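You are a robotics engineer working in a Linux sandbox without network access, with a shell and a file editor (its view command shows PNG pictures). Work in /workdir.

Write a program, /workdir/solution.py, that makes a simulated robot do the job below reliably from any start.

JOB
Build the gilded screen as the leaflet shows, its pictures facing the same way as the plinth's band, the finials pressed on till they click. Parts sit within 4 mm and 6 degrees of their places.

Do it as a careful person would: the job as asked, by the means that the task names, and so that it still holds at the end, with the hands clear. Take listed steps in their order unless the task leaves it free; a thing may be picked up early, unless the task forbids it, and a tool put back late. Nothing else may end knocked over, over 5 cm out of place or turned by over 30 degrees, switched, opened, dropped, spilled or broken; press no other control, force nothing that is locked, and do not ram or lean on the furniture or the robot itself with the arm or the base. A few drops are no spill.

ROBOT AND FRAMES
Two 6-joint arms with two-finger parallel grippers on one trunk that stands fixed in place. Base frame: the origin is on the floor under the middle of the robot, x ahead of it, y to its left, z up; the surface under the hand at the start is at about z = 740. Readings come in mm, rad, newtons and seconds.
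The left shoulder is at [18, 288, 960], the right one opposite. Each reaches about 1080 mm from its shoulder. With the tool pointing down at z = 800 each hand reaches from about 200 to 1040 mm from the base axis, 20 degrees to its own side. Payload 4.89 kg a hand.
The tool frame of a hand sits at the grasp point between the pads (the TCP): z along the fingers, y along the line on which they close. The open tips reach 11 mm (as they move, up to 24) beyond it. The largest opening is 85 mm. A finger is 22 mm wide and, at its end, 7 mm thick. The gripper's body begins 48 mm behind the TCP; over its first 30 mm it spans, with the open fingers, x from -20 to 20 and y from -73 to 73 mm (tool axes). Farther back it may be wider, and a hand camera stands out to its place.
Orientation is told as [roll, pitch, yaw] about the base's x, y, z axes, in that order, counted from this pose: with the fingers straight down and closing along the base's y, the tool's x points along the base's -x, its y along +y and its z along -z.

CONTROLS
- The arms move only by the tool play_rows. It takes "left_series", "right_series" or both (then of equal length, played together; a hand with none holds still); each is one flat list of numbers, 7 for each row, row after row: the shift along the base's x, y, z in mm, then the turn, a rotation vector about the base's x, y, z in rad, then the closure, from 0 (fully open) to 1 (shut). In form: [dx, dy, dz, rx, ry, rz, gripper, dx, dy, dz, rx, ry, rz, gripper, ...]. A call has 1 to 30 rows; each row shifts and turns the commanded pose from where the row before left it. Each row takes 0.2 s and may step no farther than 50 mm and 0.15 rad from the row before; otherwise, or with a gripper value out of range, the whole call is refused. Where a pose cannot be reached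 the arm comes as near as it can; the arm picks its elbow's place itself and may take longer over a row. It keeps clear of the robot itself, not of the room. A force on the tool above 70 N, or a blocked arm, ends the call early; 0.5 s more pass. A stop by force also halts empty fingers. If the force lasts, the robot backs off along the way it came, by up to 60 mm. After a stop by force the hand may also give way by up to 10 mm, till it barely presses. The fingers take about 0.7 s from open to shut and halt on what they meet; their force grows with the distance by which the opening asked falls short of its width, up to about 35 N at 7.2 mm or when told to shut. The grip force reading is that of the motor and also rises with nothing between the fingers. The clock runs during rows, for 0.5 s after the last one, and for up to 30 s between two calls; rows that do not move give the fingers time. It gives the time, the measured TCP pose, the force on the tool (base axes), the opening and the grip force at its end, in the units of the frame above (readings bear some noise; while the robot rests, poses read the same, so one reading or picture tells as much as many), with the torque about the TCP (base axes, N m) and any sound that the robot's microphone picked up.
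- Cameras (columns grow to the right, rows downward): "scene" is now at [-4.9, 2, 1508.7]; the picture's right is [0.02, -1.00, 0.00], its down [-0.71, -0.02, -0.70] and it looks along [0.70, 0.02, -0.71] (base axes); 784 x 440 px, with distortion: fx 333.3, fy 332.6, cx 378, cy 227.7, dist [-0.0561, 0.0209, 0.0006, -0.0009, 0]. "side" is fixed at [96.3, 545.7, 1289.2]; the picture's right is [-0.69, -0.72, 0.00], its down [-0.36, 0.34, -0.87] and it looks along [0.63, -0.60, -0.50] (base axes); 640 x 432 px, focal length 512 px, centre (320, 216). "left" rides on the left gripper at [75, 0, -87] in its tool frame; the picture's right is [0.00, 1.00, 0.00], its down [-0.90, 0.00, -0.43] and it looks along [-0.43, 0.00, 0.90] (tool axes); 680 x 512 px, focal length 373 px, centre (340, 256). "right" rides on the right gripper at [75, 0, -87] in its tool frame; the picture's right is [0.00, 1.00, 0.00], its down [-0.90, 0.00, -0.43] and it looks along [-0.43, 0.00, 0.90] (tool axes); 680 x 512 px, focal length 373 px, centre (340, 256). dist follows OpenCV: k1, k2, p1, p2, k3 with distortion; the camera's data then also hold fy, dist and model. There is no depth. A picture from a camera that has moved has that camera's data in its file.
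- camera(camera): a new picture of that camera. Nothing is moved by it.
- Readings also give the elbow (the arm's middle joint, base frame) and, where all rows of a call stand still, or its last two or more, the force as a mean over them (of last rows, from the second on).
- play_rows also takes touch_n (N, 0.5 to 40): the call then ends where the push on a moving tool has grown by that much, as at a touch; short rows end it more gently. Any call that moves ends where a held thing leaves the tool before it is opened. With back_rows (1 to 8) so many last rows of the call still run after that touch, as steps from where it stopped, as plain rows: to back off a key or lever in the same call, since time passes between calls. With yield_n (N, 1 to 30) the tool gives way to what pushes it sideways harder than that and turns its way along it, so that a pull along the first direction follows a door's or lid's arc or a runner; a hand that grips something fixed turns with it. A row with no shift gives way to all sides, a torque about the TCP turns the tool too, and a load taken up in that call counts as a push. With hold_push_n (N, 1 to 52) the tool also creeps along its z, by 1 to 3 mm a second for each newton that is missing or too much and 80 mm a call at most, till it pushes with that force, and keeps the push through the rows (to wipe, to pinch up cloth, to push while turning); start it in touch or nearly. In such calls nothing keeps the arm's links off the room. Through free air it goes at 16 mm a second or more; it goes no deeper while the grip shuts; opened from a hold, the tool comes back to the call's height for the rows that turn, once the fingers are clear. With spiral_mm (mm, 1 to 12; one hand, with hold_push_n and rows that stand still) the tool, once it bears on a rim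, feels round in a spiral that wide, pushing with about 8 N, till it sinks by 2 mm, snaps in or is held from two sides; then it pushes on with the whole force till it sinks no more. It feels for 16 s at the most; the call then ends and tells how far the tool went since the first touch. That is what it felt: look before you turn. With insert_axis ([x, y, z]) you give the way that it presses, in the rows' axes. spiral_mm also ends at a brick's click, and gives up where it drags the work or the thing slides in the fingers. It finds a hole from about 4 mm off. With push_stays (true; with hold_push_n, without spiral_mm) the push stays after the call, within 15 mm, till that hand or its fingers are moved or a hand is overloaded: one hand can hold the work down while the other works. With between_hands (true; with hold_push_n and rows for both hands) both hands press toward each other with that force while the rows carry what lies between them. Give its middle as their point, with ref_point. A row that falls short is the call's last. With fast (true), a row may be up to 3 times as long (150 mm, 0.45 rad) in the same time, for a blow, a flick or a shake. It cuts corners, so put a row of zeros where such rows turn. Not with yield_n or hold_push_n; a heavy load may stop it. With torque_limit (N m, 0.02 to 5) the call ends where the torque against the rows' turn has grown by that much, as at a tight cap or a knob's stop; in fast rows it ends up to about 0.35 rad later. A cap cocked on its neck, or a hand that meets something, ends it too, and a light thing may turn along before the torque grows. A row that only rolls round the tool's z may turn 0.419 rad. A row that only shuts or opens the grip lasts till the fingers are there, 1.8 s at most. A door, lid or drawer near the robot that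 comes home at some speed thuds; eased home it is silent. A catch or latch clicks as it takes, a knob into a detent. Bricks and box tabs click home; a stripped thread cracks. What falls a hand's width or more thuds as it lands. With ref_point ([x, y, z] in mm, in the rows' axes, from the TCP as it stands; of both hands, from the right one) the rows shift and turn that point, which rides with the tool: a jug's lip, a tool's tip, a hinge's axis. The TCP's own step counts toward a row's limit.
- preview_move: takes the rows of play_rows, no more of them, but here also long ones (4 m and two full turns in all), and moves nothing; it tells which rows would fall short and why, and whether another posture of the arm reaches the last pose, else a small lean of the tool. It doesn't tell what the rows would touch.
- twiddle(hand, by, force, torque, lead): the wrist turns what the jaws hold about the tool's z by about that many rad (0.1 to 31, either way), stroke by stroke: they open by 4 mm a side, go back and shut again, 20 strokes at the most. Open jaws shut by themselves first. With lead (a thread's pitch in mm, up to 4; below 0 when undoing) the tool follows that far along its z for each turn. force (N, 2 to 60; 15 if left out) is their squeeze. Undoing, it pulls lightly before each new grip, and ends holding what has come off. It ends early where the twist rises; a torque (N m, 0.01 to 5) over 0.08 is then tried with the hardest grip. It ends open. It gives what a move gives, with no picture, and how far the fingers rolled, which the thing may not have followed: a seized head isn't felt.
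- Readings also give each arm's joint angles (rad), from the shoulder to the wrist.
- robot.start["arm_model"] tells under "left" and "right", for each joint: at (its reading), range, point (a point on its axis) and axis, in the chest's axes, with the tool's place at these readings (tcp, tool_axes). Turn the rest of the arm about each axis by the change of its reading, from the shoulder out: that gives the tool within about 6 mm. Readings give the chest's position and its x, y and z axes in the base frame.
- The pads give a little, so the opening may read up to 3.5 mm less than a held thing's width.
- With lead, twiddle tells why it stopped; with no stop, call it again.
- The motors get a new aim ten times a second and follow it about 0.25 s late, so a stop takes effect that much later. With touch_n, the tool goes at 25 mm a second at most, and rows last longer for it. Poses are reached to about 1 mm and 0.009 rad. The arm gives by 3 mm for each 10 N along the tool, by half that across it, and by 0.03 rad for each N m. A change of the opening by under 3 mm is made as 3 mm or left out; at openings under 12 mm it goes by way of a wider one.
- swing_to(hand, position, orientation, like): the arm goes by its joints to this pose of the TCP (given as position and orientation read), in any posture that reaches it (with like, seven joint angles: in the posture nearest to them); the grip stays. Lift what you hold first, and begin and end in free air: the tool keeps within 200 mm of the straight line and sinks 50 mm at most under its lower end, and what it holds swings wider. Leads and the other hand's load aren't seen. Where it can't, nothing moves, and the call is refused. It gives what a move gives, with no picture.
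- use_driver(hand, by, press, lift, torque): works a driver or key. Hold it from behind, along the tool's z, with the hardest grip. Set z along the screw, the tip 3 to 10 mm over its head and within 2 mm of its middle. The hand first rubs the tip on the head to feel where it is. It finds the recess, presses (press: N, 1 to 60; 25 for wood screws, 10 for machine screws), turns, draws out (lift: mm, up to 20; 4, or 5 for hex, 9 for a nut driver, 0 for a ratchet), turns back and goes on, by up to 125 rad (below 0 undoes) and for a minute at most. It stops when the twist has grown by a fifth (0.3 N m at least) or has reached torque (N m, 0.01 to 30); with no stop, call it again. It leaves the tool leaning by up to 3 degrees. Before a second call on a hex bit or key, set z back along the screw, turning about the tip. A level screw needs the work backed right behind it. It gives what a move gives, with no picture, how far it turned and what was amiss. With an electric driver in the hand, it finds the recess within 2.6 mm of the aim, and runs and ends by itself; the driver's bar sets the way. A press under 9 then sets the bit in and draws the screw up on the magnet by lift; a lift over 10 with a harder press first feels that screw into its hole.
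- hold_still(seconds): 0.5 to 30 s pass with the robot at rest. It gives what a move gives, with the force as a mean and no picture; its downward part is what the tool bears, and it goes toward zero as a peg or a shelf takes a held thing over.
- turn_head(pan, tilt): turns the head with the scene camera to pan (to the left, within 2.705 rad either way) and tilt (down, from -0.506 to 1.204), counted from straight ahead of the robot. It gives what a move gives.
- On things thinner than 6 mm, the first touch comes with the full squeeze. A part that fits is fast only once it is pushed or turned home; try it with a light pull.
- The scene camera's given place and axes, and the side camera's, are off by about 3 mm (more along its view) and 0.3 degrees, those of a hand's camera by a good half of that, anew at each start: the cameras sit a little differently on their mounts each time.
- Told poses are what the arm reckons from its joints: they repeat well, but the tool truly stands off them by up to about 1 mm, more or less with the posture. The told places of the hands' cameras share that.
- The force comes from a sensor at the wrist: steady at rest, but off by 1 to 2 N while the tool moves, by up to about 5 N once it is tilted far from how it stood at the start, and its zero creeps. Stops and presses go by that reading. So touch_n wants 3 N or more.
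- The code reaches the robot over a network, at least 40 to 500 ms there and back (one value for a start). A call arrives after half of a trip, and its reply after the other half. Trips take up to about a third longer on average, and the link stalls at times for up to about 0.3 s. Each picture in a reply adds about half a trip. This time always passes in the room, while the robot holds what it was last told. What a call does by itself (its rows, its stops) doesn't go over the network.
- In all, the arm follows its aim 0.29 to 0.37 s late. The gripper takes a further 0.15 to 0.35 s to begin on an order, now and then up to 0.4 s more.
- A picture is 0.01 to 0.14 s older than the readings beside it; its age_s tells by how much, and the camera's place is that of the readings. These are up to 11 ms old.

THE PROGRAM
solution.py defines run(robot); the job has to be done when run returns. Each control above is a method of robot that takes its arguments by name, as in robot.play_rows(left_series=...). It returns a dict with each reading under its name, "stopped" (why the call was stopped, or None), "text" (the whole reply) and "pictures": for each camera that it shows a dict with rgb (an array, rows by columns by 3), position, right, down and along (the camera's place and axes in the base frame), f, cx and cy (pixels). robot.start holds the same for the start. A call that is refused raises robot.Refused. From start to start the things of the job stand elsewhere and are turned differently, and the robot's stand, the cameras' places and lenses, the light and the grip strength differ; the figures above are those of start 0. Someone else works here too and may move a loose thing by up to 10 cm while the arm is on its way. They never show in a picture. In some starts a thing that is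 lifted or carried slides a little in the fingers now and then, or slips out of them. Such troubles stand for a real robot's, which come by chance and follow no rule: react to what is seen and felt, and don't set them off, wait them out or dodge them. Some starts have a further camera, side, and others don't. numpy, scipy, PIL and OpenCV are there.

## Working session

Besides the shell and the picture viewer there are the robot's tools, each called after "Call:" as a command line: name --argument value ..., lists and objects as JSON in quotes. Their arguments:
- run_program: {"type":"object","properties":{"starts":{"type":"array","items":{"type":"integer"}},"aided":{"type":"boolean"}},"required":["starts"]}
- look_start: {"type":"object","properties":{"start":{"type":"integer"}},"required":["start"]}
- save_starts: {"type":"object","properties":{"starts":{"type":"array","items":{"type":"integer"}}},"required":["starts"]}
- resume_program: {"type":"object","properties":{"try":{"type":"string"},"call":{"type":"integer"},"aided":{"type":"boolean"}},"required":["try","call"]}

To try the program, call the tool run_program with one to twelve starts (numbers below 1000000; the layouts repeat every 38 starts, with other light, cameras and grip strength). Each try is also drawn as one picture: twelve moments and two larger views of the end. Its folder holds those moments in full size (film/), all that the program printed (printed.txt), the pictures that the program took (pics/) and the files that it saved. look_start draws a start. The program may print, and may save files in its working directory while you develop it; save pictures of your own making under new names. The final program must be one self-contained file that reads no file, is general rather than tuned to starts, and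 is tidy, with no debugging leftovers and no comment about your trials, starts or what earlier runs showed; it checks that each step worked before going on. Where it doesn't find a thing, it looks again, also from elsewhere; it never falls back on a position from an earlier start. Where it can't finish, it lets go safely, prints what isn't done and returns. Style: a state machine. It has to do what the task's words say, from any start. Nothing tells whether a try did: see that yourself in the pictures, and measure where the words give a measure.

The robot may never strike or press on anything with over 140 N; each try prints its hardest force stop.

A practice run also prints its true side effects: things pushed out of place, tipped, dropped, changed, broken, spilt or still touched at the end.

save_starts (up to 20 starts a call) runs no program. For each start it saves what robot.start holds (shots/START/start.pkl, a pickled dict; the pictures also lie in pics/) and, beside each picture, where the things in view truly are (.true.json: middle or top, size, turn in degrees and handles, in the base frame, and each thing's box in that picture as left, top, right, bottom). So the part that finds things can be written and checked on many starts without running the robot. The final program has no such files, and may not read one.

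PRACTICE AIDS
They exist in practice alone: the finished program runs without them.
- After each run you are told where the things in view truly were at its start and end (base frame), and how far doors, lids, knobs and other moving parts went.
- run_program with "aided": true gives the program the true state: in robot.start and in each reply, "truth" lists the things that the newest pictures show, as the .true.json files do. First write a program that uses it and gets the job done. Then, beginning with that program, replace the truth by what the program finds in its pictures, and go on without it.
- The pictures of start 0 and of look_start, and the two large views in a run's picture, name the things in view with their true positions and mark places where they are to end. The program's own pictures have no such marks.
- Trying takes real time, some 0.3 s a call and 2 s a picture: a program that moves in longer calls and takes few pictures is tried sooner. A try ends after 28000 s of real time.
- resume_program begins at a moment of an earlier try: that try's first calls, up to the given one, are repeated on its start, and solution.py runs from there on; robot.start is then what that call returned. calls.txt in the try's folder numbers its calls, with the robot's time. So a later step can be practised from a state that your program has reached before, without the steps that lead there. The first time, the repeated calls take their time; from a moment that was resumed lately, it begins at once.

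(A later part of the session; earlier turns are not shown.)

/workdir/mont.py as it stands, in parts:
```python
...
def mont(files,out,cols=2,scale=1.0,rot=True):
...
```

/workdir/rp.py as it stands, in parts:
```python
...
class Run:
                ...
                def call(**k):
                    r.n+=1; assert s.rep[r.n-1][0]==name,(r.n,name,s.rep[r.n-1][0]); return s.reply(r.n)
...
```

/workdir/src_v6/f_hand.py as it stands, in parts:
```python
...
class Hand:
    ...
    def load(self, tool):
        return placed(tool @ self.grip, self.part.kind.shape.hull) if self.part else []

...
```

View /workdir/runs/020_start142/film.png

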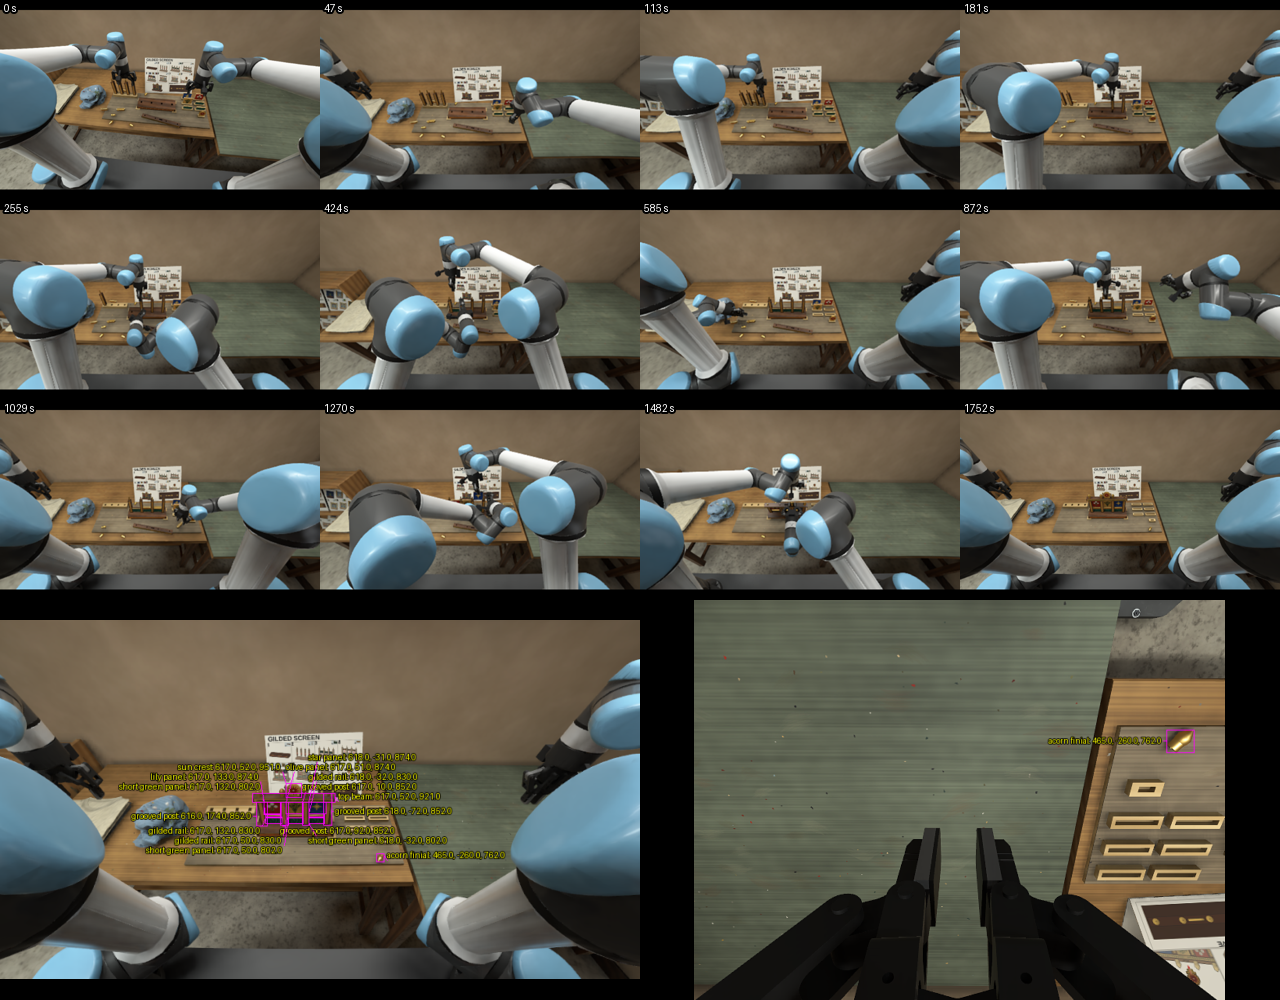

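```bash
cd /workdir && sed -n 985,1062p runs/020_start142/log.txt | cut -c1-200; grep -n "heard" runs/020_start142/log.txt | cut -c1-220
```

```text
   #598 camera {'camera': 'right'}
  paint 0.94
  paint 0.87
  paint 0.76
  paint 0.89
  paint 0.96
  paint 0.7
  paint 0.72
  paint 0.94
  follow finial True q 0.59 [0.6 1.1 -0.2 -1.4 2.4 0.2]
GRASP call 598 t 1441.3 real 2105
   #599 r 2 rows [3.0 -1.0 -1.0]  -> [414.5 373.1 803.1] F [-1.4 -0.3 0.2] w 43.0  
   #600 r 13 rows [3.0 -1.0 -35.0] {'touch_n': 5} -> [416.4 371.7 767.8] F [-0.8 0.2 0.9] w 43.0  
   #601 r 2 rows [0.0 0.0 0.0]  -> [416.8 371.7 767.9] F [-0.2 0.8 -0.2] w 20.3  
   #602 r 7 rows [0.0 0.0 40.0]  -> [416.9 371.9 808.2] F [-0.8 0.3 0.0] w 20.3  
CARRY call 602 t 1450.4 real 2112
   #603 r 18 rows [145.0 -358.0 161.0]  -> [561.2 13.1 969.3] F [-0.9 -2.4 1.9] w 20.3  
   #604 r 3 rows [40.0 1.0 0.0]  -> [601.7 14.4 969.3] F [-1.5 -2.7 1.9] w 20.3  
   #605 l 2 rows [0.0 0.0 0.0]  -> [440.5 589.3 1100.2] F [-1.2 0.1 -0.2] w 84.7  
   #606 l 16 rows [142.0 -575.0 -50.0]  -> [583.2 14.4 1050.3] F [-2.2 -1.0 0.1] w 84.7  
ALIGN call 606 t 1462.9 real 2125
   #607 camera {'camera': 'right'}
   #608 camera {'camera': 'left'}
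  measure 2 q 0.64 off [3.6 0.6 24.2 -4.3 0.3] moved [1.3 -0.6 1.1 -0.3 -4.4 -0.0] anchor [-0.3 0.1] jig [616.2 54.0 781.6 0.4] 1s
   #609 r 3 rows [-3.0 -1.0 -7.0] {'touch_n': 8} -> [598.3 12.7 962.2] F [-2.0 -2.0 2.5] w 20.3  
   #610 r 2 rows [1.0 1.0 0.0] {'touch_n': 8} -> [599.0 13.8 962.2] F [-1.3 -2.6 1.5] w 20.3  
   #611 camera {'camera': 'right'}
   #612 camera {'camera': 'left'}
  measure 2 q 0.63 off [-1.6 0.4 15.6 2.7 0.2] moved [-0.8 0.0 -0.4 0.2 2.5 -0.0] anchor [0.2 0.2] jig [616.4 53.7 781.6 0.3] 1s
   #613 r 2 rows [1.0 0.0 0.0] {'touch_n': 8} -> [599.9 13.9 962.1] F [-2.2 -2.0 3.0] w 20.3  
INSERT call 613 t 1469.4 real 2137
   #614 r 12 rows [0.0 0.0 -10.0] {'touch_n': 5} -> [600.0 13.6 952.7] F [-1.1 -2.2 3.1] w 20.3  
   #615 r 14 rows [0.0 0.0 -12.0] {'touch_n': 5} -> [600.2 13.5 948.1] F [-1.7 -2.8 4.6] w 20.3 stopped in row 9 (right hand): touch 
SNAP call 615 t 1474.8 real 2146
   #616 r 16 rows [0.0 0.0 -14.0] {'touch_n': 20} -> [600.1 14.1 942.5] F [-1.9 -3.1 23.4] w 20.3  {'heard': 'snap'}
RELEASE call 616 t 1478.7 real 2157
   #617 r 2 rows [0.0 0.0 0.0]  -> [600.1 14.1 942.5] F [-1.0 -1.6 2.8] w 29.7  
   #618 r 6 rows [-70.0 -0.4 1.3]  -> [529.4 13.6 946.3] F [-2.6 -3.2 33.1] w 29.0  
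CHECK call 618 t 1482.5 real 2166
   #619 camera {'camera': 'right'}
   #620 camera {'camera': 'left'}
  lock False [0.0 0.0 0.0]
  lock False [0.0 0.0 0.0]
  measure 2 q 0.25 off [-0.9 2.6 -2.2 0.0 -0.1] moved [-1.2 2.2 -3.1 0.1 0.0 -0.0] anchor [0.0 0.0] jig [616.3 53.5 781.6 0.3] 1s
INSPECT call 620 t 1482.5 real 2169
   #621 l 16 rows [-143.0 576.0 49.0]  -> [440.6 590.2 1099.2] F [-0.5 0.0 -0.6] w 84.7  
   #622 r 12 rows [91.0 -321.0 134.0]  -> [621.2 -307.4 1070.1] F [-2.0 -0.7 0.6] w 29.7  {'heard': 'pop, pop, thud'}
   #623 r 10 rows [-181.0 -283.0 30.0]  -> [440.2 -589.9 1100.0] F [0.5 0.3 0.0] w 29.7  
   #624 l 16 rows [88.0 -569.0 -65.0]  -> [529.5 22.7 1035.2] F [-2.4 0.1 -0.5] w 84.7  
   #625 camera {'camera': 'left'}
   #626 l 16 rows [-90.0 567.0 65.0]  -> [438.9 589.7 1100.0] F [-1.9 -0.5 -0.4] w 84.7  
   #627 r 2 rows [0.0 0.0 0.0]  -> [440.4 -590.0 1100.0] F [0.5 0.2 -0.8] w 85.0  
   #628 r 17 rows [89.0 594.0 -65.0]  -> [530.2 3.8 1033.8] F [-1.5 -1.4 0.6] w 85.0  
   #629 camera {'camera': 'right'}
   #630 r 17 rows [-90.0 -594.0 66.0]  -> [440.5 -590.2 1099.4] F [0.1 0.4 0.6] w 85.0  
  measure 2 q 0.73 off [-0.1 0.4 2.2 -0.5 -0.1] moved [1.8 -1.3 2.2 0.1 -0.5 0.1] anchor [0.2 -0.3] jig [617.9 52.2 781.6 0.5] 1s
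  paint 1.0
CHOOSE call 630 t 1515.8 real 2232
  plan finial 41.0 cost 4.97 sink 0 from [-203.4 167.6 -33.5] [('left', 20.8, 29.8, [-13.2, 0.0, 30.9], [0.5, -0.0, -0.87])]
APPROACH call 630 t 1515.8 real 2236
   #631 l 8 rows [41.0 -223.0 -100.0]  -> [480.6 365.6 1000.0] F [-1.6 -0.3 0.0] w 84.7  
   #632 l 8 rows [-67.0 -189.0 -183.0]  -> [413.0 177.1 817.0] F [-2.9 -1.5 1.0] w 84.7  
   #633 camera {'camera': 'left'}
  paint 1.0
  paint 1.0
  paint 0.96
  paint 1.0
  paint 0.96
  paint 0.81
  paint 0.56
  paint 1.0
  follow finial True q 0.76 [-0.1 -0.2 0.8 -1.6 -2.6 0.2]
   #634 l 2 rows [0.0 0.0 0.0]  -> [413.0 176.8 817.1] F [-2.8 -1.8 0.9] w 30.1  
   #635 l 4 rows [0.0 0.0 90.0]  -> [412.8 177.1 907.6] F [-2.5 -1.5 0.8] w 30.1  
   #636 l 20 rows [14.0 83.0 -32.0]  -> [426.7 260.5 874.9] F [0.7 1.6 -3.5] w 30.1  
   #637 l 4 rows [0.0 0.0 -89.0]  -> [426.6 260.6 785.8] F [0.1 0.8 -2.9] w 30.1  
   #638 camera {'camera': 'left'}
  paint 0.96
958:   #587 l 16 rows [0.0 0.0 -14.0] {'touch_n': 20} -> [601.4 -68.2 949.0] F [-1.5 -0.3 0.1] w 20.6 stopped in row 13 (left hand): touch {'heard': 'snap'}
1019:   #616 r 16 rows [0.0 0.0 -14.0] {'touch_n': 20} -> [600.1 14.1 942.5] F [-1.9 -3.1 23.4] w 20.3  {'heard': 'snap'}
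1031:   #622 r 12 rows [91.0 -321.0 134.0]  -> [621.2 -307.4 1070.1] F [-2.0 -0.7 0.6] w 29.7  {'heard': 'pop, pop, thud'}
1095:   #656 l 16 rows [0.0 0.0 -14.0] {'touch_n': 20} -> [618.1 77.4 956.2] F [-2.2 -0.9 1.8] w 20.3 stopped in row 16 (left hand): touch {'heard': 'snap'}
1173:   #689 l 16 rows [0.0 0.0 -14.0] {'touch_n': 20} -> [624.2 190.0 947.4] F [0.9 2.7 -3.2] w 20.6 stopped in row 14 (left hand): touch {'heard': 'snap'}
```

```bash
cd /workdir && cat mont.py; cat > t71.py <<'EOF'
"""t71.py RUN call... : the pictures of some calls side by side"""
from rp import *
r=Run(sys.argv[1]); ims=[cv2.imread(r.files[int(n)]) for n in sys.argv[2:]]
ims=[(np.power(i/255.,0.7)*255).astype(np.uint8) for i in ims]
mont(ims,'v/o.png',2 if len(ims)<5 else 3,1 if len(ims)<5 else .7,False)
EOF
python t71.py 020_start142 611 612 619 620; python - <<'EOF'
import pickle
R=pickle.load(open('/workdir/runs/020_start142/rec.pkl','rb'))['replies']
for n in (615,616,617,618,619,621,622):
    r=R[n-1][1]; print(n,r['time_s'],r['right_position'],r['right_orientation'],r['right_wrist_force'],r['right_torque'],r['right_joint angles'],r['right_elbow']); 
print(R[615][1]['text'][:1500]); print(R[617][1]['text'][:600])
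EOF
```

```text
import sys,cv2,numpy as np
def mont(files,out,cols=2,scale=1.0,rot=True):
    ims=[]
    for f in files:
        im=cv2.imread(f) if isinstance(f,str) else f
        if rot: im=im[::-1,::-1].copy()
        im=cv2.resize(im,None,fx=scale,fy=scale,interpolation=cv2.INTER_CUBIC if scale>1 else cv2.INTER_AREA)
        if isinstance(f,str): cv2.putText(im,f.split('/')[-1][:-4],(5,18),0,0.6,(0,255,255),2)
        ims.append(im)
    h=max(i.shape[0] for i in ims); w=max(i.shape[1] for i in ims)
    ims=[cv2.copyMakeBorder(i,0,h-i.shape[0],0,w-i.shape[1],cv2.BORDER_CONSTANT) for i in ims]
    while len(ims)%cols: ims.append(ims[0]*0)
    cv2.imwrite(out,np.vstack([np.hstack(ims[j:j+cols]) for j in range(0,len(ims),cols)]))
if __name__=='__main__':
    mont(sys.argv[5:],sys.argv[1],int(sys.argv[2]),float(sys.argv[3]),int(sys.argv[4]))
615 1474.8 [600.2, 13.5, 948.1] [-0.251, -1.536, 0.26] [-1.7, -2.8, 4.6] [-0.06, 0.52, 0.41] [0.709, 0.932, 0.0, 1.784, 4.243, 2.271, 0.019] [315.0, -193.0, 1214.1]
616 1478.7 [600.1, 14.1, 942.5] [-0.213, -1.552, 0.218] [-1.9, -3.1, 23.4] [-0.07, 0.14, 0.26] [0.709, 0.955, 0.0, 1.77, 4.269, 2.274, 0.012] [318.9, -188.9, 1205.1]
617 1480.6 [600.1, 14.1, 942.5] [-0.189, -1.552, 0.195] [-1.0, -1.6, 2.8] [-0.07, 0.49, 0.25] [0.71, 0.955, 0.0, 1.77, 4.271, 2.274, 0.012] [318.9, -188.9, 1205.1]
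618 1482.5 [529.4, 13.6, 946.3] [0.044, -1.567, -0.037] [-2.6, -3.2, 33.1] [-0.04, -0.25, 0.44] [0.808, 0.923, 0.0, 1.88, 4.367, 2.374, 0.003] [289.0, -170.1, 1217.0]Traceback (most recent call last):
  File "<stdin>", line 4, in <module>
KeyError: 'time_s'
```

View /workdir/v/o.png

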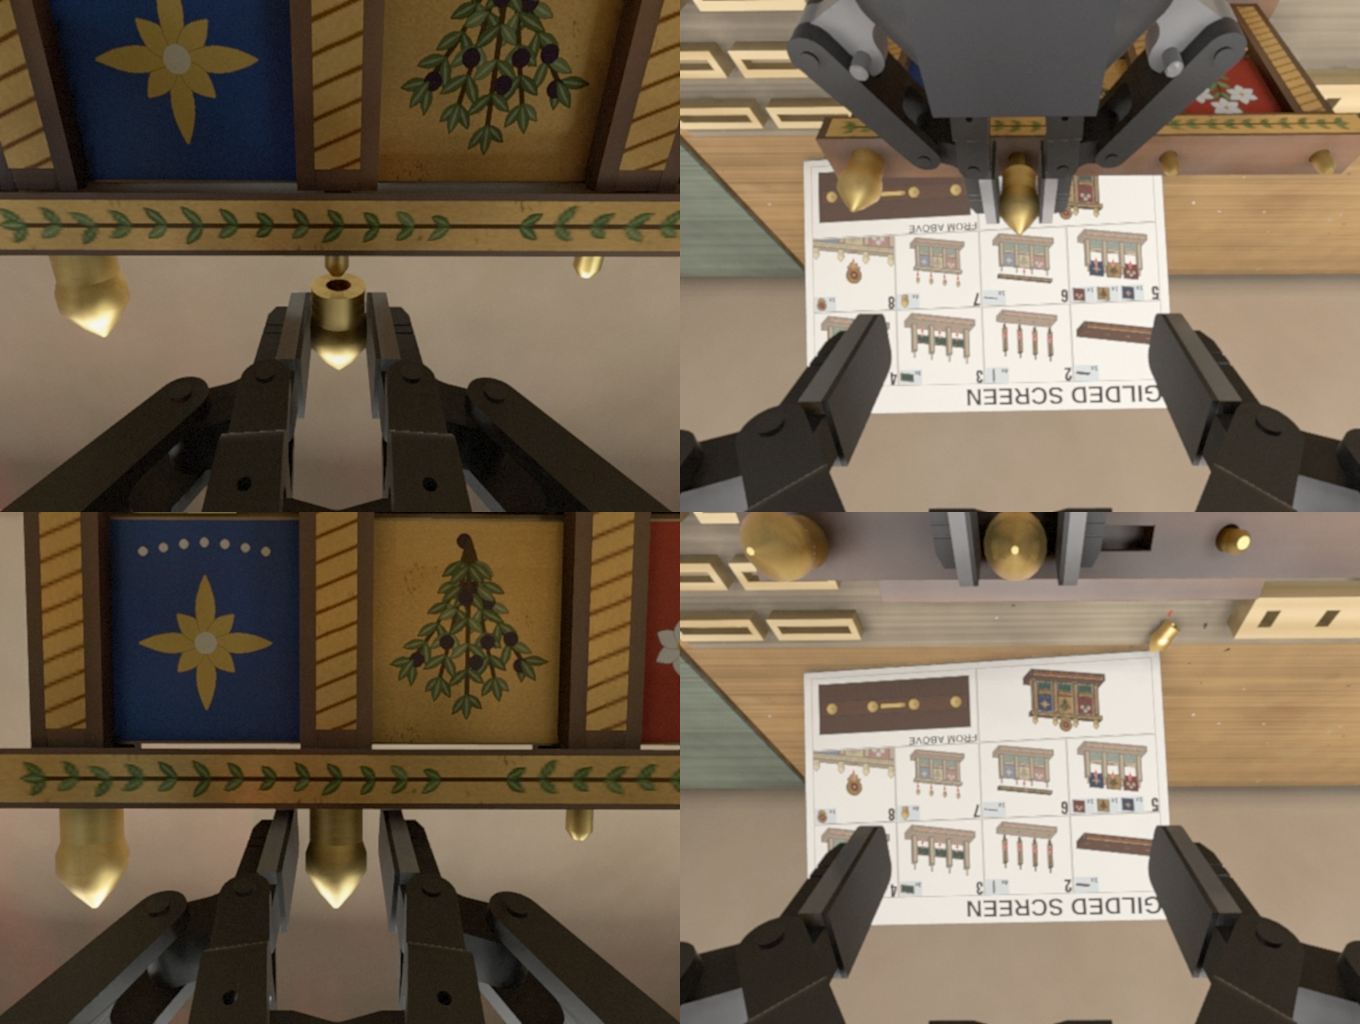

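```bash
cd /workdir && grep -v "paint\|camera" runs/020_start121/log.txt | awk '/^HAND_OVER call 39[0-9]|^ALIGN call 39[0-9]/{c=8} /^INSERT call 64[0-9]/{c=22} /^ALIGN call 69[0-9]/{c=5} c>0{print; c--}' | cut -c1-190; echo; sed -n 1104,1116p runs/020_start145/log.txt | grep -v paint| cut -c1-170; grep "plan finial" runs/020_start145/log.txt | cut -c1-170; echo; sed -n 708,720p runs/020_start151/log.txt | cut -c1-170; grep "search beam" runs/020_start151/log.txt; for s in 121 145; do grep "search" runs/020_start$s/log.txt | head -13 | grep -i "fini\|rail\|green\|post" | cut -c1-200; done
```

```text
ALIGN call 393 t 886.2 real 1224
  measure 2 q 0.8 off [0.4 -0.1 80.3 1.3 -0.2 0.2] moved [0.1 0.9 -6.0 1.3 0.0 -0.0] anchor [-0.4 0.1] jig [712.8 -45.6 782.4 -0.0] 1s
   #396 r 2 rows [-1.0 3.0 -2.0] {'touch_n': 8} -> [711.2 37.4 1000.0] F [-0.1 -1.3 1.0] w 8.0  
   #397 r 2 rows [1.0 -2.0 -1.0] {'touch_n': 8} -> [712.3 35.3 998.5] F [-0.7 -1.1 1.0] w 8.0  
  measure 2 q 0.8 off [0.3 0.7 77.2 0.9 -0.3 -0.3] moved [0.0 0.7 -0.2 0.0 -0.1 0.0] anchor [-0.3 0.0] jig [712.8 -45.3 782.4 0.0] 1s
REPLAN call 399 t 890.4 real 1234
  plan lily panel 82.0 cost 1.0 sink 0 from [95.6 -344.6 10.4] [('right', 8.0, None, [-0.1, -0.7, 83.2], [-0.0, 0.24, -0.97])]
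CARRY call 399 t 890.4 real 1234
INSERT call 645 t 1470.5 real 1967
   #646 r 12 rows [0.0 0.0 -10.0] {'touch_n': 5} -> [695.6 -4.3 955.9] F [-0.5 -0.8 -2.9] w 20.8  
   #647 r 13 rows [0.0 0.0 -11.0] {'touch_n': 5} -> [695.5 -4.3 951.8] F [-0.1 -1.3 -1.2] w 20.8 stopped in row 9 (right hand): touch 
SNAP call 647 t 1478.0 real 1978
   #648 r 16 rows [0.0 0.0 -14.0] {'touch_n': 20} -> [695.6 -4.0 946.7] F [-0.9 -0.9 17.8] w 20.8  {'heard': 'snap'}
RELEASE call 648 t 1481.9 real 1989
   #649 r 2 rows [0.0 0.0 0.0]  -> [696.2 -3.9 946.6] F [-0.6 -0.9 -2.6] w 29.4  
   #650 r 6 rows [-70.0 0.1 -0.1]  -> [625.2 -4.1 943.7] F [0.1 -1.7 12.3] w 29.4  
CHECK call 650 t 1485.5 real 1999
  lock False [0.0 0.0 0.0]
  lock False [0.0 0.0 0.0]
  measure 2 q 0.42 off [-0.1 -1.2 -3.5 0.0 0.1] moved [0.0 -1.0 -3.2 -0.1 0.0 -0.0] anchor [0.2 0.3] jig [714.1 -45.0 782.6 0.1] 1s
INSPECT call 652 t 1485.5 real 2003
   #653 l 18 rows [-248.0 630.0 51.0]  -> [440.0 591.2 1099.9] F [-1.0 0.5 0.1] w 85.1  
   #654 r 3 rows [0.0 0.0 40.0]  -> [625.8 -4.0 978.0] F [-0.8 -1.4 -3.4] w 29.4  
   #655 r 20 rows [-186.0 -586.0 122.0]  -> [439.4 -588.6 1099.3] F [-1.5 -0.6 0.3] w 29.4  
   #656 l 17 rows [187.0 -586.0 -65.0]  -> [627.2 4.9 1034.1] F [0.2 1.4 -0.1] w 85.1  
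   #658 l 17 rows [-187.0 585.0 66.0]  -> [439.8 591.3 1100.2] F [-0.4 0.8 -0.2] w 85.1  
   #659 r 2 rows [0.0 0.0 0.0]  -> [439.4 -589.3 1099.8] F [-1.7 -1.1 -0.2] w 85.1  
   #660 r 17 rows [187.0 577.0 -64.0]  -> [626.5 -11.2 1035.0] F [-1.5 -2.0 -1.0] w 85.1  
   #662 r 17 rows [-186.0 -579.0 65.0]  -> [441.1 -590.8 1101.5] F [-1.3 -1.2 0.3] w 85.1  
  measure 2 q 0.83 off [0.5 0.1 0.8 -0.6 -0.1] moved [-2.3 -0.5 1.0 0.1 -0.6 0.1] anchor [0.2 0.3] jig [711.3 -45.7 782.6 0.2] 1s
ALIGN call 692 t 1640.9 real 2219
  lock False [0.0 0.0 0.0]
  measure 2 q 0.77 off [-12.1 -0.1 28.0 33.0 2.1] moved [-12.3 4.1 4.1 7.0 34.4 -0.6] anchor [-0.1 -0.2] jig [711.2 -44.2 782.6 0.2] 1s
REPLAN call 694 t 1640.9 real 2222
SET_DOWN call 694 t 1640.9 real 2222

  follow finial True q 0.56 [0.3 0.3 0.2 0.6 -0.0 -0.1]
GRASP call 629 t 1437.6 real 1887
   #630 l 2 rows [0.0 0.0 0.0]  -> [424.3 239.5 800.4] F [-0.4 0.2 1.7] w 57.2  
   #631 l 13 rows [1.0 3.0 -34.0] {'touch_n': 5} -> [425.5 242.5 768.5] F [-0.3 0.7 2.4] w 57.2 stopped in row 13 (left hand): touch 
  TROUBLE the fingers met something beside the finial
  PRINT While trying to take the part and lift it: the fingers met something beside the finial.
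  plan finial -123.0 cost 3.13 sink 0 from [-123.2 394.8 -19.6] [('left', 20.8, 42.8, [-15.8, 0.0, 24.8], [0.97, -0.0, -0.26])]
  plan finial -41.0 cost 3.59 sink 0 from [-128.1 322.6 -20.3] [('left', 20.8, 42.8, [-17.0, 0.0, 20.5], [1.0, -0.0, 0.0])]
  plan finial 41.0 cost 5.71 sink 0 from [-190.8 272.4 -31.2] [('right', 35, 57, [-17.0, 7.0, 17.5], [1.0, 0.0, 0.0])]
  plan finial 123.0 cost 3.59 sink 0 from [-132.2 -46.1 -20.0] [('right', 20.8, 42.8, [-17.0, 0.0, 20.5], [1.0, -0.0, 0.0])]
  plan finial 41.0 cost 3.98 sink 0 from [-189.9 185.4 -32.0] [('left', 35, 57, [-17.0, 0.0, 17.5], [1.0, 0.0, 0.0])]
  plan finial 41.0 cost 4.12 sink 0 from [-190.0 185.8 -32.5] [('right', 35, 57, [-17.0, 4.0, 17.5], [1.0, 0.0, 0.0])]
  plan finial 41.0 cost 3.62 sink 0 from [-130.5 -43.3 -19.7] [('right', 20.8, 42.8, [-17.0, 0.0, 20.5], [1.0, -0.0, 0.0])]

   #454 l 9 rows [-190.0 12.0 -235.0]  -> [429.8 -49.6 844.2] F [-0.6 1.3 2.3] w 85.2  
   #455 camera {'camera': 'left'}
  paint 1.0
  follow beam True q 0.76 [-0.4 -0.2 1.2 0.0 0.1 0.0]
   #456 l 2 rows [0.0 0.0 0.0]  -> [430.0 -49.6 844.4] F [-0.3 0.9 2.3] w 50.4  
   #457 l 10 rows [107.0 103.0 -29.0]  -> [537.2 52.5 816.0] F [0.8 0.0 0.2] w 50.4  
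   #458 camera {'camera': 'left'}
  paint 0.56
  paint 0.38
  follow beam False q 0.05 [0.0 -0.0 -0.0 -0.0 -0.0 -0.0]
  PRINT Looking for the beam again.
SEARCH call 458 t 1071.8 real 1432
   #459 l 17 rows [-97.0 538.0 284.0]  -> [438.9 590.2 1099.9] F [0.6 -0.1 0.2] w 50.4  
  search beam False [([-127.0, -0.0, -23.0], 0.58)] 6s
  search beam False [([-81.0, 55.0, -21.0], 0.61)] 5s
  search post False [([82.0, 305.0, 61.0], 0.76), ([82.0, 360.0, 61.0], 0.63), ([82.0, 195.0, 61.0], 0.63), ([81.0, 250.0, 61.0], 0.62)] 4s
  search green panel False [([41.0, -345.0, -6.0], 0.78), ([-15.0, -245.0, -6.0], 0.71), ([-15.0, -345.0, -6.0], 0.78)] 1s
  search rail False [([-11.0, 221.0, -23.0], 0.61), ([166.0, 369.0, -36.0], 0.64), ([-98.0, 223.0, -22.0], 0.52)] 11s
  search finial False [([-131.0, 421.0, -32.0], 0.77), ([80.0, 116.0, -21.0], 0.69), ([-124.0, 255.0, -15.0], 0.54)] 7s
  search finial False [([-131.0, 421.0, -32.0], 0.77), ([80.0, 116.0, -21.0], 0.69), ([-124.0, 255.0, -15.0], 0.54)] 4s
  search finial False [([-132.0, 421.0, -34.0], 0.8), ([79.0, 116.0, -20.0], 0.74), ([-125.0, 255.0, -15.0], 0.6), ([-189.0, 132.0, -32.0], 0.56)] 3s
  search finial False [([-133.0, 48.0, -20.0], 0.76)] 3s
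  search finial False [([-133.0, 48.0, -20.0], 0.76)] 2s
  search post False [([79.0, 360.0, 61.0], 0.59), ([79.0, 195.0, 60.0], 0.55), ([79.0, 250.0, 60.0], 0.55), ([79.0, 306.0, 61.0], 0.55)] 3s
  search green panel False [([40.0, -345.0, -7.0], 0.65), ([-16.0, -245.0, -6.0], 0.57), ([-16.0, -345.0, -7.0], 0.67)] 1s
  search rail False [([-42.0, 380.0, -21.0], 0.62), ([-61.0, 270.0, -22.0], 0.67), ([-82.0, 143.0, -22.0], 0.6)] 12s
  search finial False [([-190.0, 271.0, -34.0], 0.65), ([-189.0, 185.0, -33.0], 0.65), ([-130.0, 323.0, -19.0], 0.61), ([-124.0, 394.0, -18.0], 0.65)] 6s
  search finial False [([-190.0, 186.0, -32.0], 0.71), ([-132.0, -46.0, -20.0], 0.62)] 2s
  search finial False [([-130.0, -43.0, -20.0], 0.6)] 2s
```

```bash
cd /workdir && for s in 114 117 118 121 142 145 150 151; do echo "== $s"; awk '/^INSERT/{p=1} /^CHECK/{p=0} p&&/touch_n.: (20|30)/{print prev; print; n=2; next} n>0&&/#/{ if(n==1)print; n--} /#/{prev=$0}' runs/020_start$s/log.txt | sed 's/stopped in row//; s/ rows//; s/{.touch_n.: //; s/(left hand)//; s/(right hand)//' | cut -c4-130 | awk 'NR%3==1{split($0,a,"->"); split(a[2],b," "); z0=b[3]+0} NR%3==2{split($0,a,"->"); split(a[2],b," "); printf "%s sunk %.1f %s |", $2, z0-b[3], substr($0,index($0," w "))} NR%3==0{split($0,a,"->"); print substr(a[2],index(a[2],"F"),22)}'; done
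```

```text
== 114
l sunk 1.5  w 20.3  14 : touch {'heard': 'snap'} |F [-1.7 -1.3 1.8] w 30
l sunk 1.0  w 20.7  14 : touch {'heard': 'snap'} |F [-1.6 -0.7 2.5] w 30
l sunk 1.3  w 20.3  14 : touch {'heard': 'snap'} |F [-1.6 -1.2 1.6] w 30
l sunk 1.7  w 20.3  14 : touch {'heard': 'snap'} |F [-2.3 -1.2 0.8] w 30
== 117
l sunk 1.6  w 20.9  16 : touch {'heard': 'snap'} |F [1.5 -1.6 -1.8] w 29
l sunk 1.7  w 20.5  13 : touch {'heard': 'snap'} |F [1.4 -1.7 -1.9] w 30
l sunk 1.4  w 20.9  16 : touch {'heard': 'snap'} |F [1.1 -0.6 -1.0] w 30
l sunk 1.6  w 20.9  13 : touch {'heard': 'snap'} |F [1.0 -2.2 -2.0] w 30
== 118
l sunk 1.5  w 20.8  16 : touch {'heard': 'snap'} |F [-0.5 0.5 0.7] w 30.
l sunk 1.5  w 20.4  14 : touch {'heard': 'snap'} |F [-1.6 -1.5 -1.2] w 3
l sunk 1.3  w 20.8  13 : touch {'heard': 'snap'} |F [-1.6 -1.1 -0.3] w 3
l sunk 1.4  w 20.4  14 : touch {'heard': 'snap'} |F [-1.4 -1.0 -0.9] w 3
== 121
r sunk 3.7  w 20.8  {'heard': 'snap'} |F [-0.7 -1.4 0.5] w 30
l sunk 3.6  w 20.8  16 : touch {'heard': 'snap'} |F [-0.9 1.5 -0.5] w 29
r sunk 5.1  w 20.8  {'heard': 'snap'} |F [0.1 -1.7 12.3] w 29
r sunk 4.8  w 20.8  {'heard': 'snap'} |F [-0.7 -1.3 -3.2] w 2
== 142
l sunk 2.6  w 20.6  13 : touch {'heard': 'snap'} |F [-1.6 -0.8 0.6] w 29
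r sunk 5.6  w 20.3  {'heard': 'snap'} |F [-2.6 -3.2 33.1] w 2
l sunk 5.2  w 20.3  16 : touch {'heard': 'snap'} |F [-1.9 -1.4 0.2] w 30
l sunk 4.7  w 20.6  14 : touch {'heard': 'snap'} |F [1.1 2.9 -4.7] w 29.
== 145
l sunk 1.6  w 20.4  14 : touch {'heard': 'snap'} |F [0.4 2.5 1.9] w 30.4
l sunk 1.6  w 20.8  12 : touch {'heard': 'snap'} |F [0.3 2.3 1.5] w 30.4
r sunk 1.8  w 20.8  14 : touch {'heard': 'snap'} |F [-2.6 3.9 4.4] w 30.
r sunk 1.7  w 20.8  12 : touch {'heard': 'snap'} |F [-2.5 4.7 3.9] w 29.
== 150
l sunk 1.2  w 20.8  14 : touch {'heard': 'snap'} |F [0.8 -1.6 1.6] w 30.
r sunk 1.2  w 20.8  12 : touch {'heard': 'snap'} |F [1.6 0.6 0.1] w 30.4
l sunk 1.2  w 20.8  13 : touch {'heard': 'snap'} |F [1.5 -1.2 1.2] w 30.
l sunk 1.1  w 20.8  12 : touch {'heard': 'snap'} |F [1.6 -2.2 1.0] w 30.
== 151
l sunk 1.6  w 20.8  13 : touch {'heard': 'snap'} |F [0.4 0.2 1.2] w 30.4
l sunk 2.1  w 20.4  13 : touch {'heard': 'snap'} |F [-0.1 0.5 0.2] w 30.
l sunk 1.5  w 20.8  14 : touch {'heard': 'snap'} |F [-0.1 0.3 1.2] w 29.
r sunk 1.7  w 20.8  14 : touch {'heard': 'snap'} |F [0.6 -0.4 1.6] w 29.
```

```bash
cd /workdir && grep -n "^ALIGN\|plan rail\|plan star\|plan olive" -A2 runs/020_start114/log.txt | grep "plan rail\|plan star\|plan olive\|camera" | sed -n 14,34p | cut -c1-90; ls runs/020_start114/film | head -20
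```

```text
359-   #234 camera {'camera': 'left'}
378:  plan rail -82.0 cost 3.1 sink 16 from [-59.2 205.9 -22.3] [('right', 18, 40, [0.0, 0
405-   #261 camera {'camera': 'right'}
406-   #262 camera {'camera': 'left'}
427:  plan rail 0.0 cost 3.11 sink 16 from [-54.7 282.9 -23.4] [('left', 18, 40, [0.0, 0.0
437:  plan rail 0.0 cost 3.37 sink 12 from [12.7 208.5 -22.2] [('left', 18, 40, [0.0, 0.0,
511:  plan rail 0.0 cost 3.74 sink 16 from [9.1 304.1 -22.4] [('left', 18, 40, [0.0, 0.0, 
536-   #311 camera {'camera': 'left'}
537-   #312 camera {'camera': 'right'}
559:  plan rail 82.0 cost 3.27 sink 16 from [-55.7 283.2 -21.6] [('left', 18, 40, [0.0, 0.
586-   #342 camera {'camera': 'left'}
587-   #343 camera {'camera': 'right'}
636-   #375 camera {'camera': 'right'}
637-   #376 camera {'camera': 'left'}
657:  plan olive panel 0.0 cost 1.31 sink 0 from [39.7 -245.7 11.1] [('right', 8, 30, [0.0
682-   #404 camera {'camera': 'right'}
683-   #405 camera {'camera': 'left'}
702:  plan star panel -82.0 cost 1.22 sink 0 from [95.1 -245.5 12.2] [('right', 8, 30, [0.
728-   #433 camera {'camera': 'right'}
729-   #434 camera {'camera': 'left'}
775-   #463 camera {'camera': 'left'}
00_0s.png
01_31s.png
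02_69s.png
03_162s.png
04_232s.png
05_323s.png
06_468s.png
07_653s.png
08_856s.png
09_1058s.png
10_1243s.png
11_1430s.png
```

```bash
cd /workdir && python t71.py 020_start114 342 343 433 434
```

```text
(no output)
```

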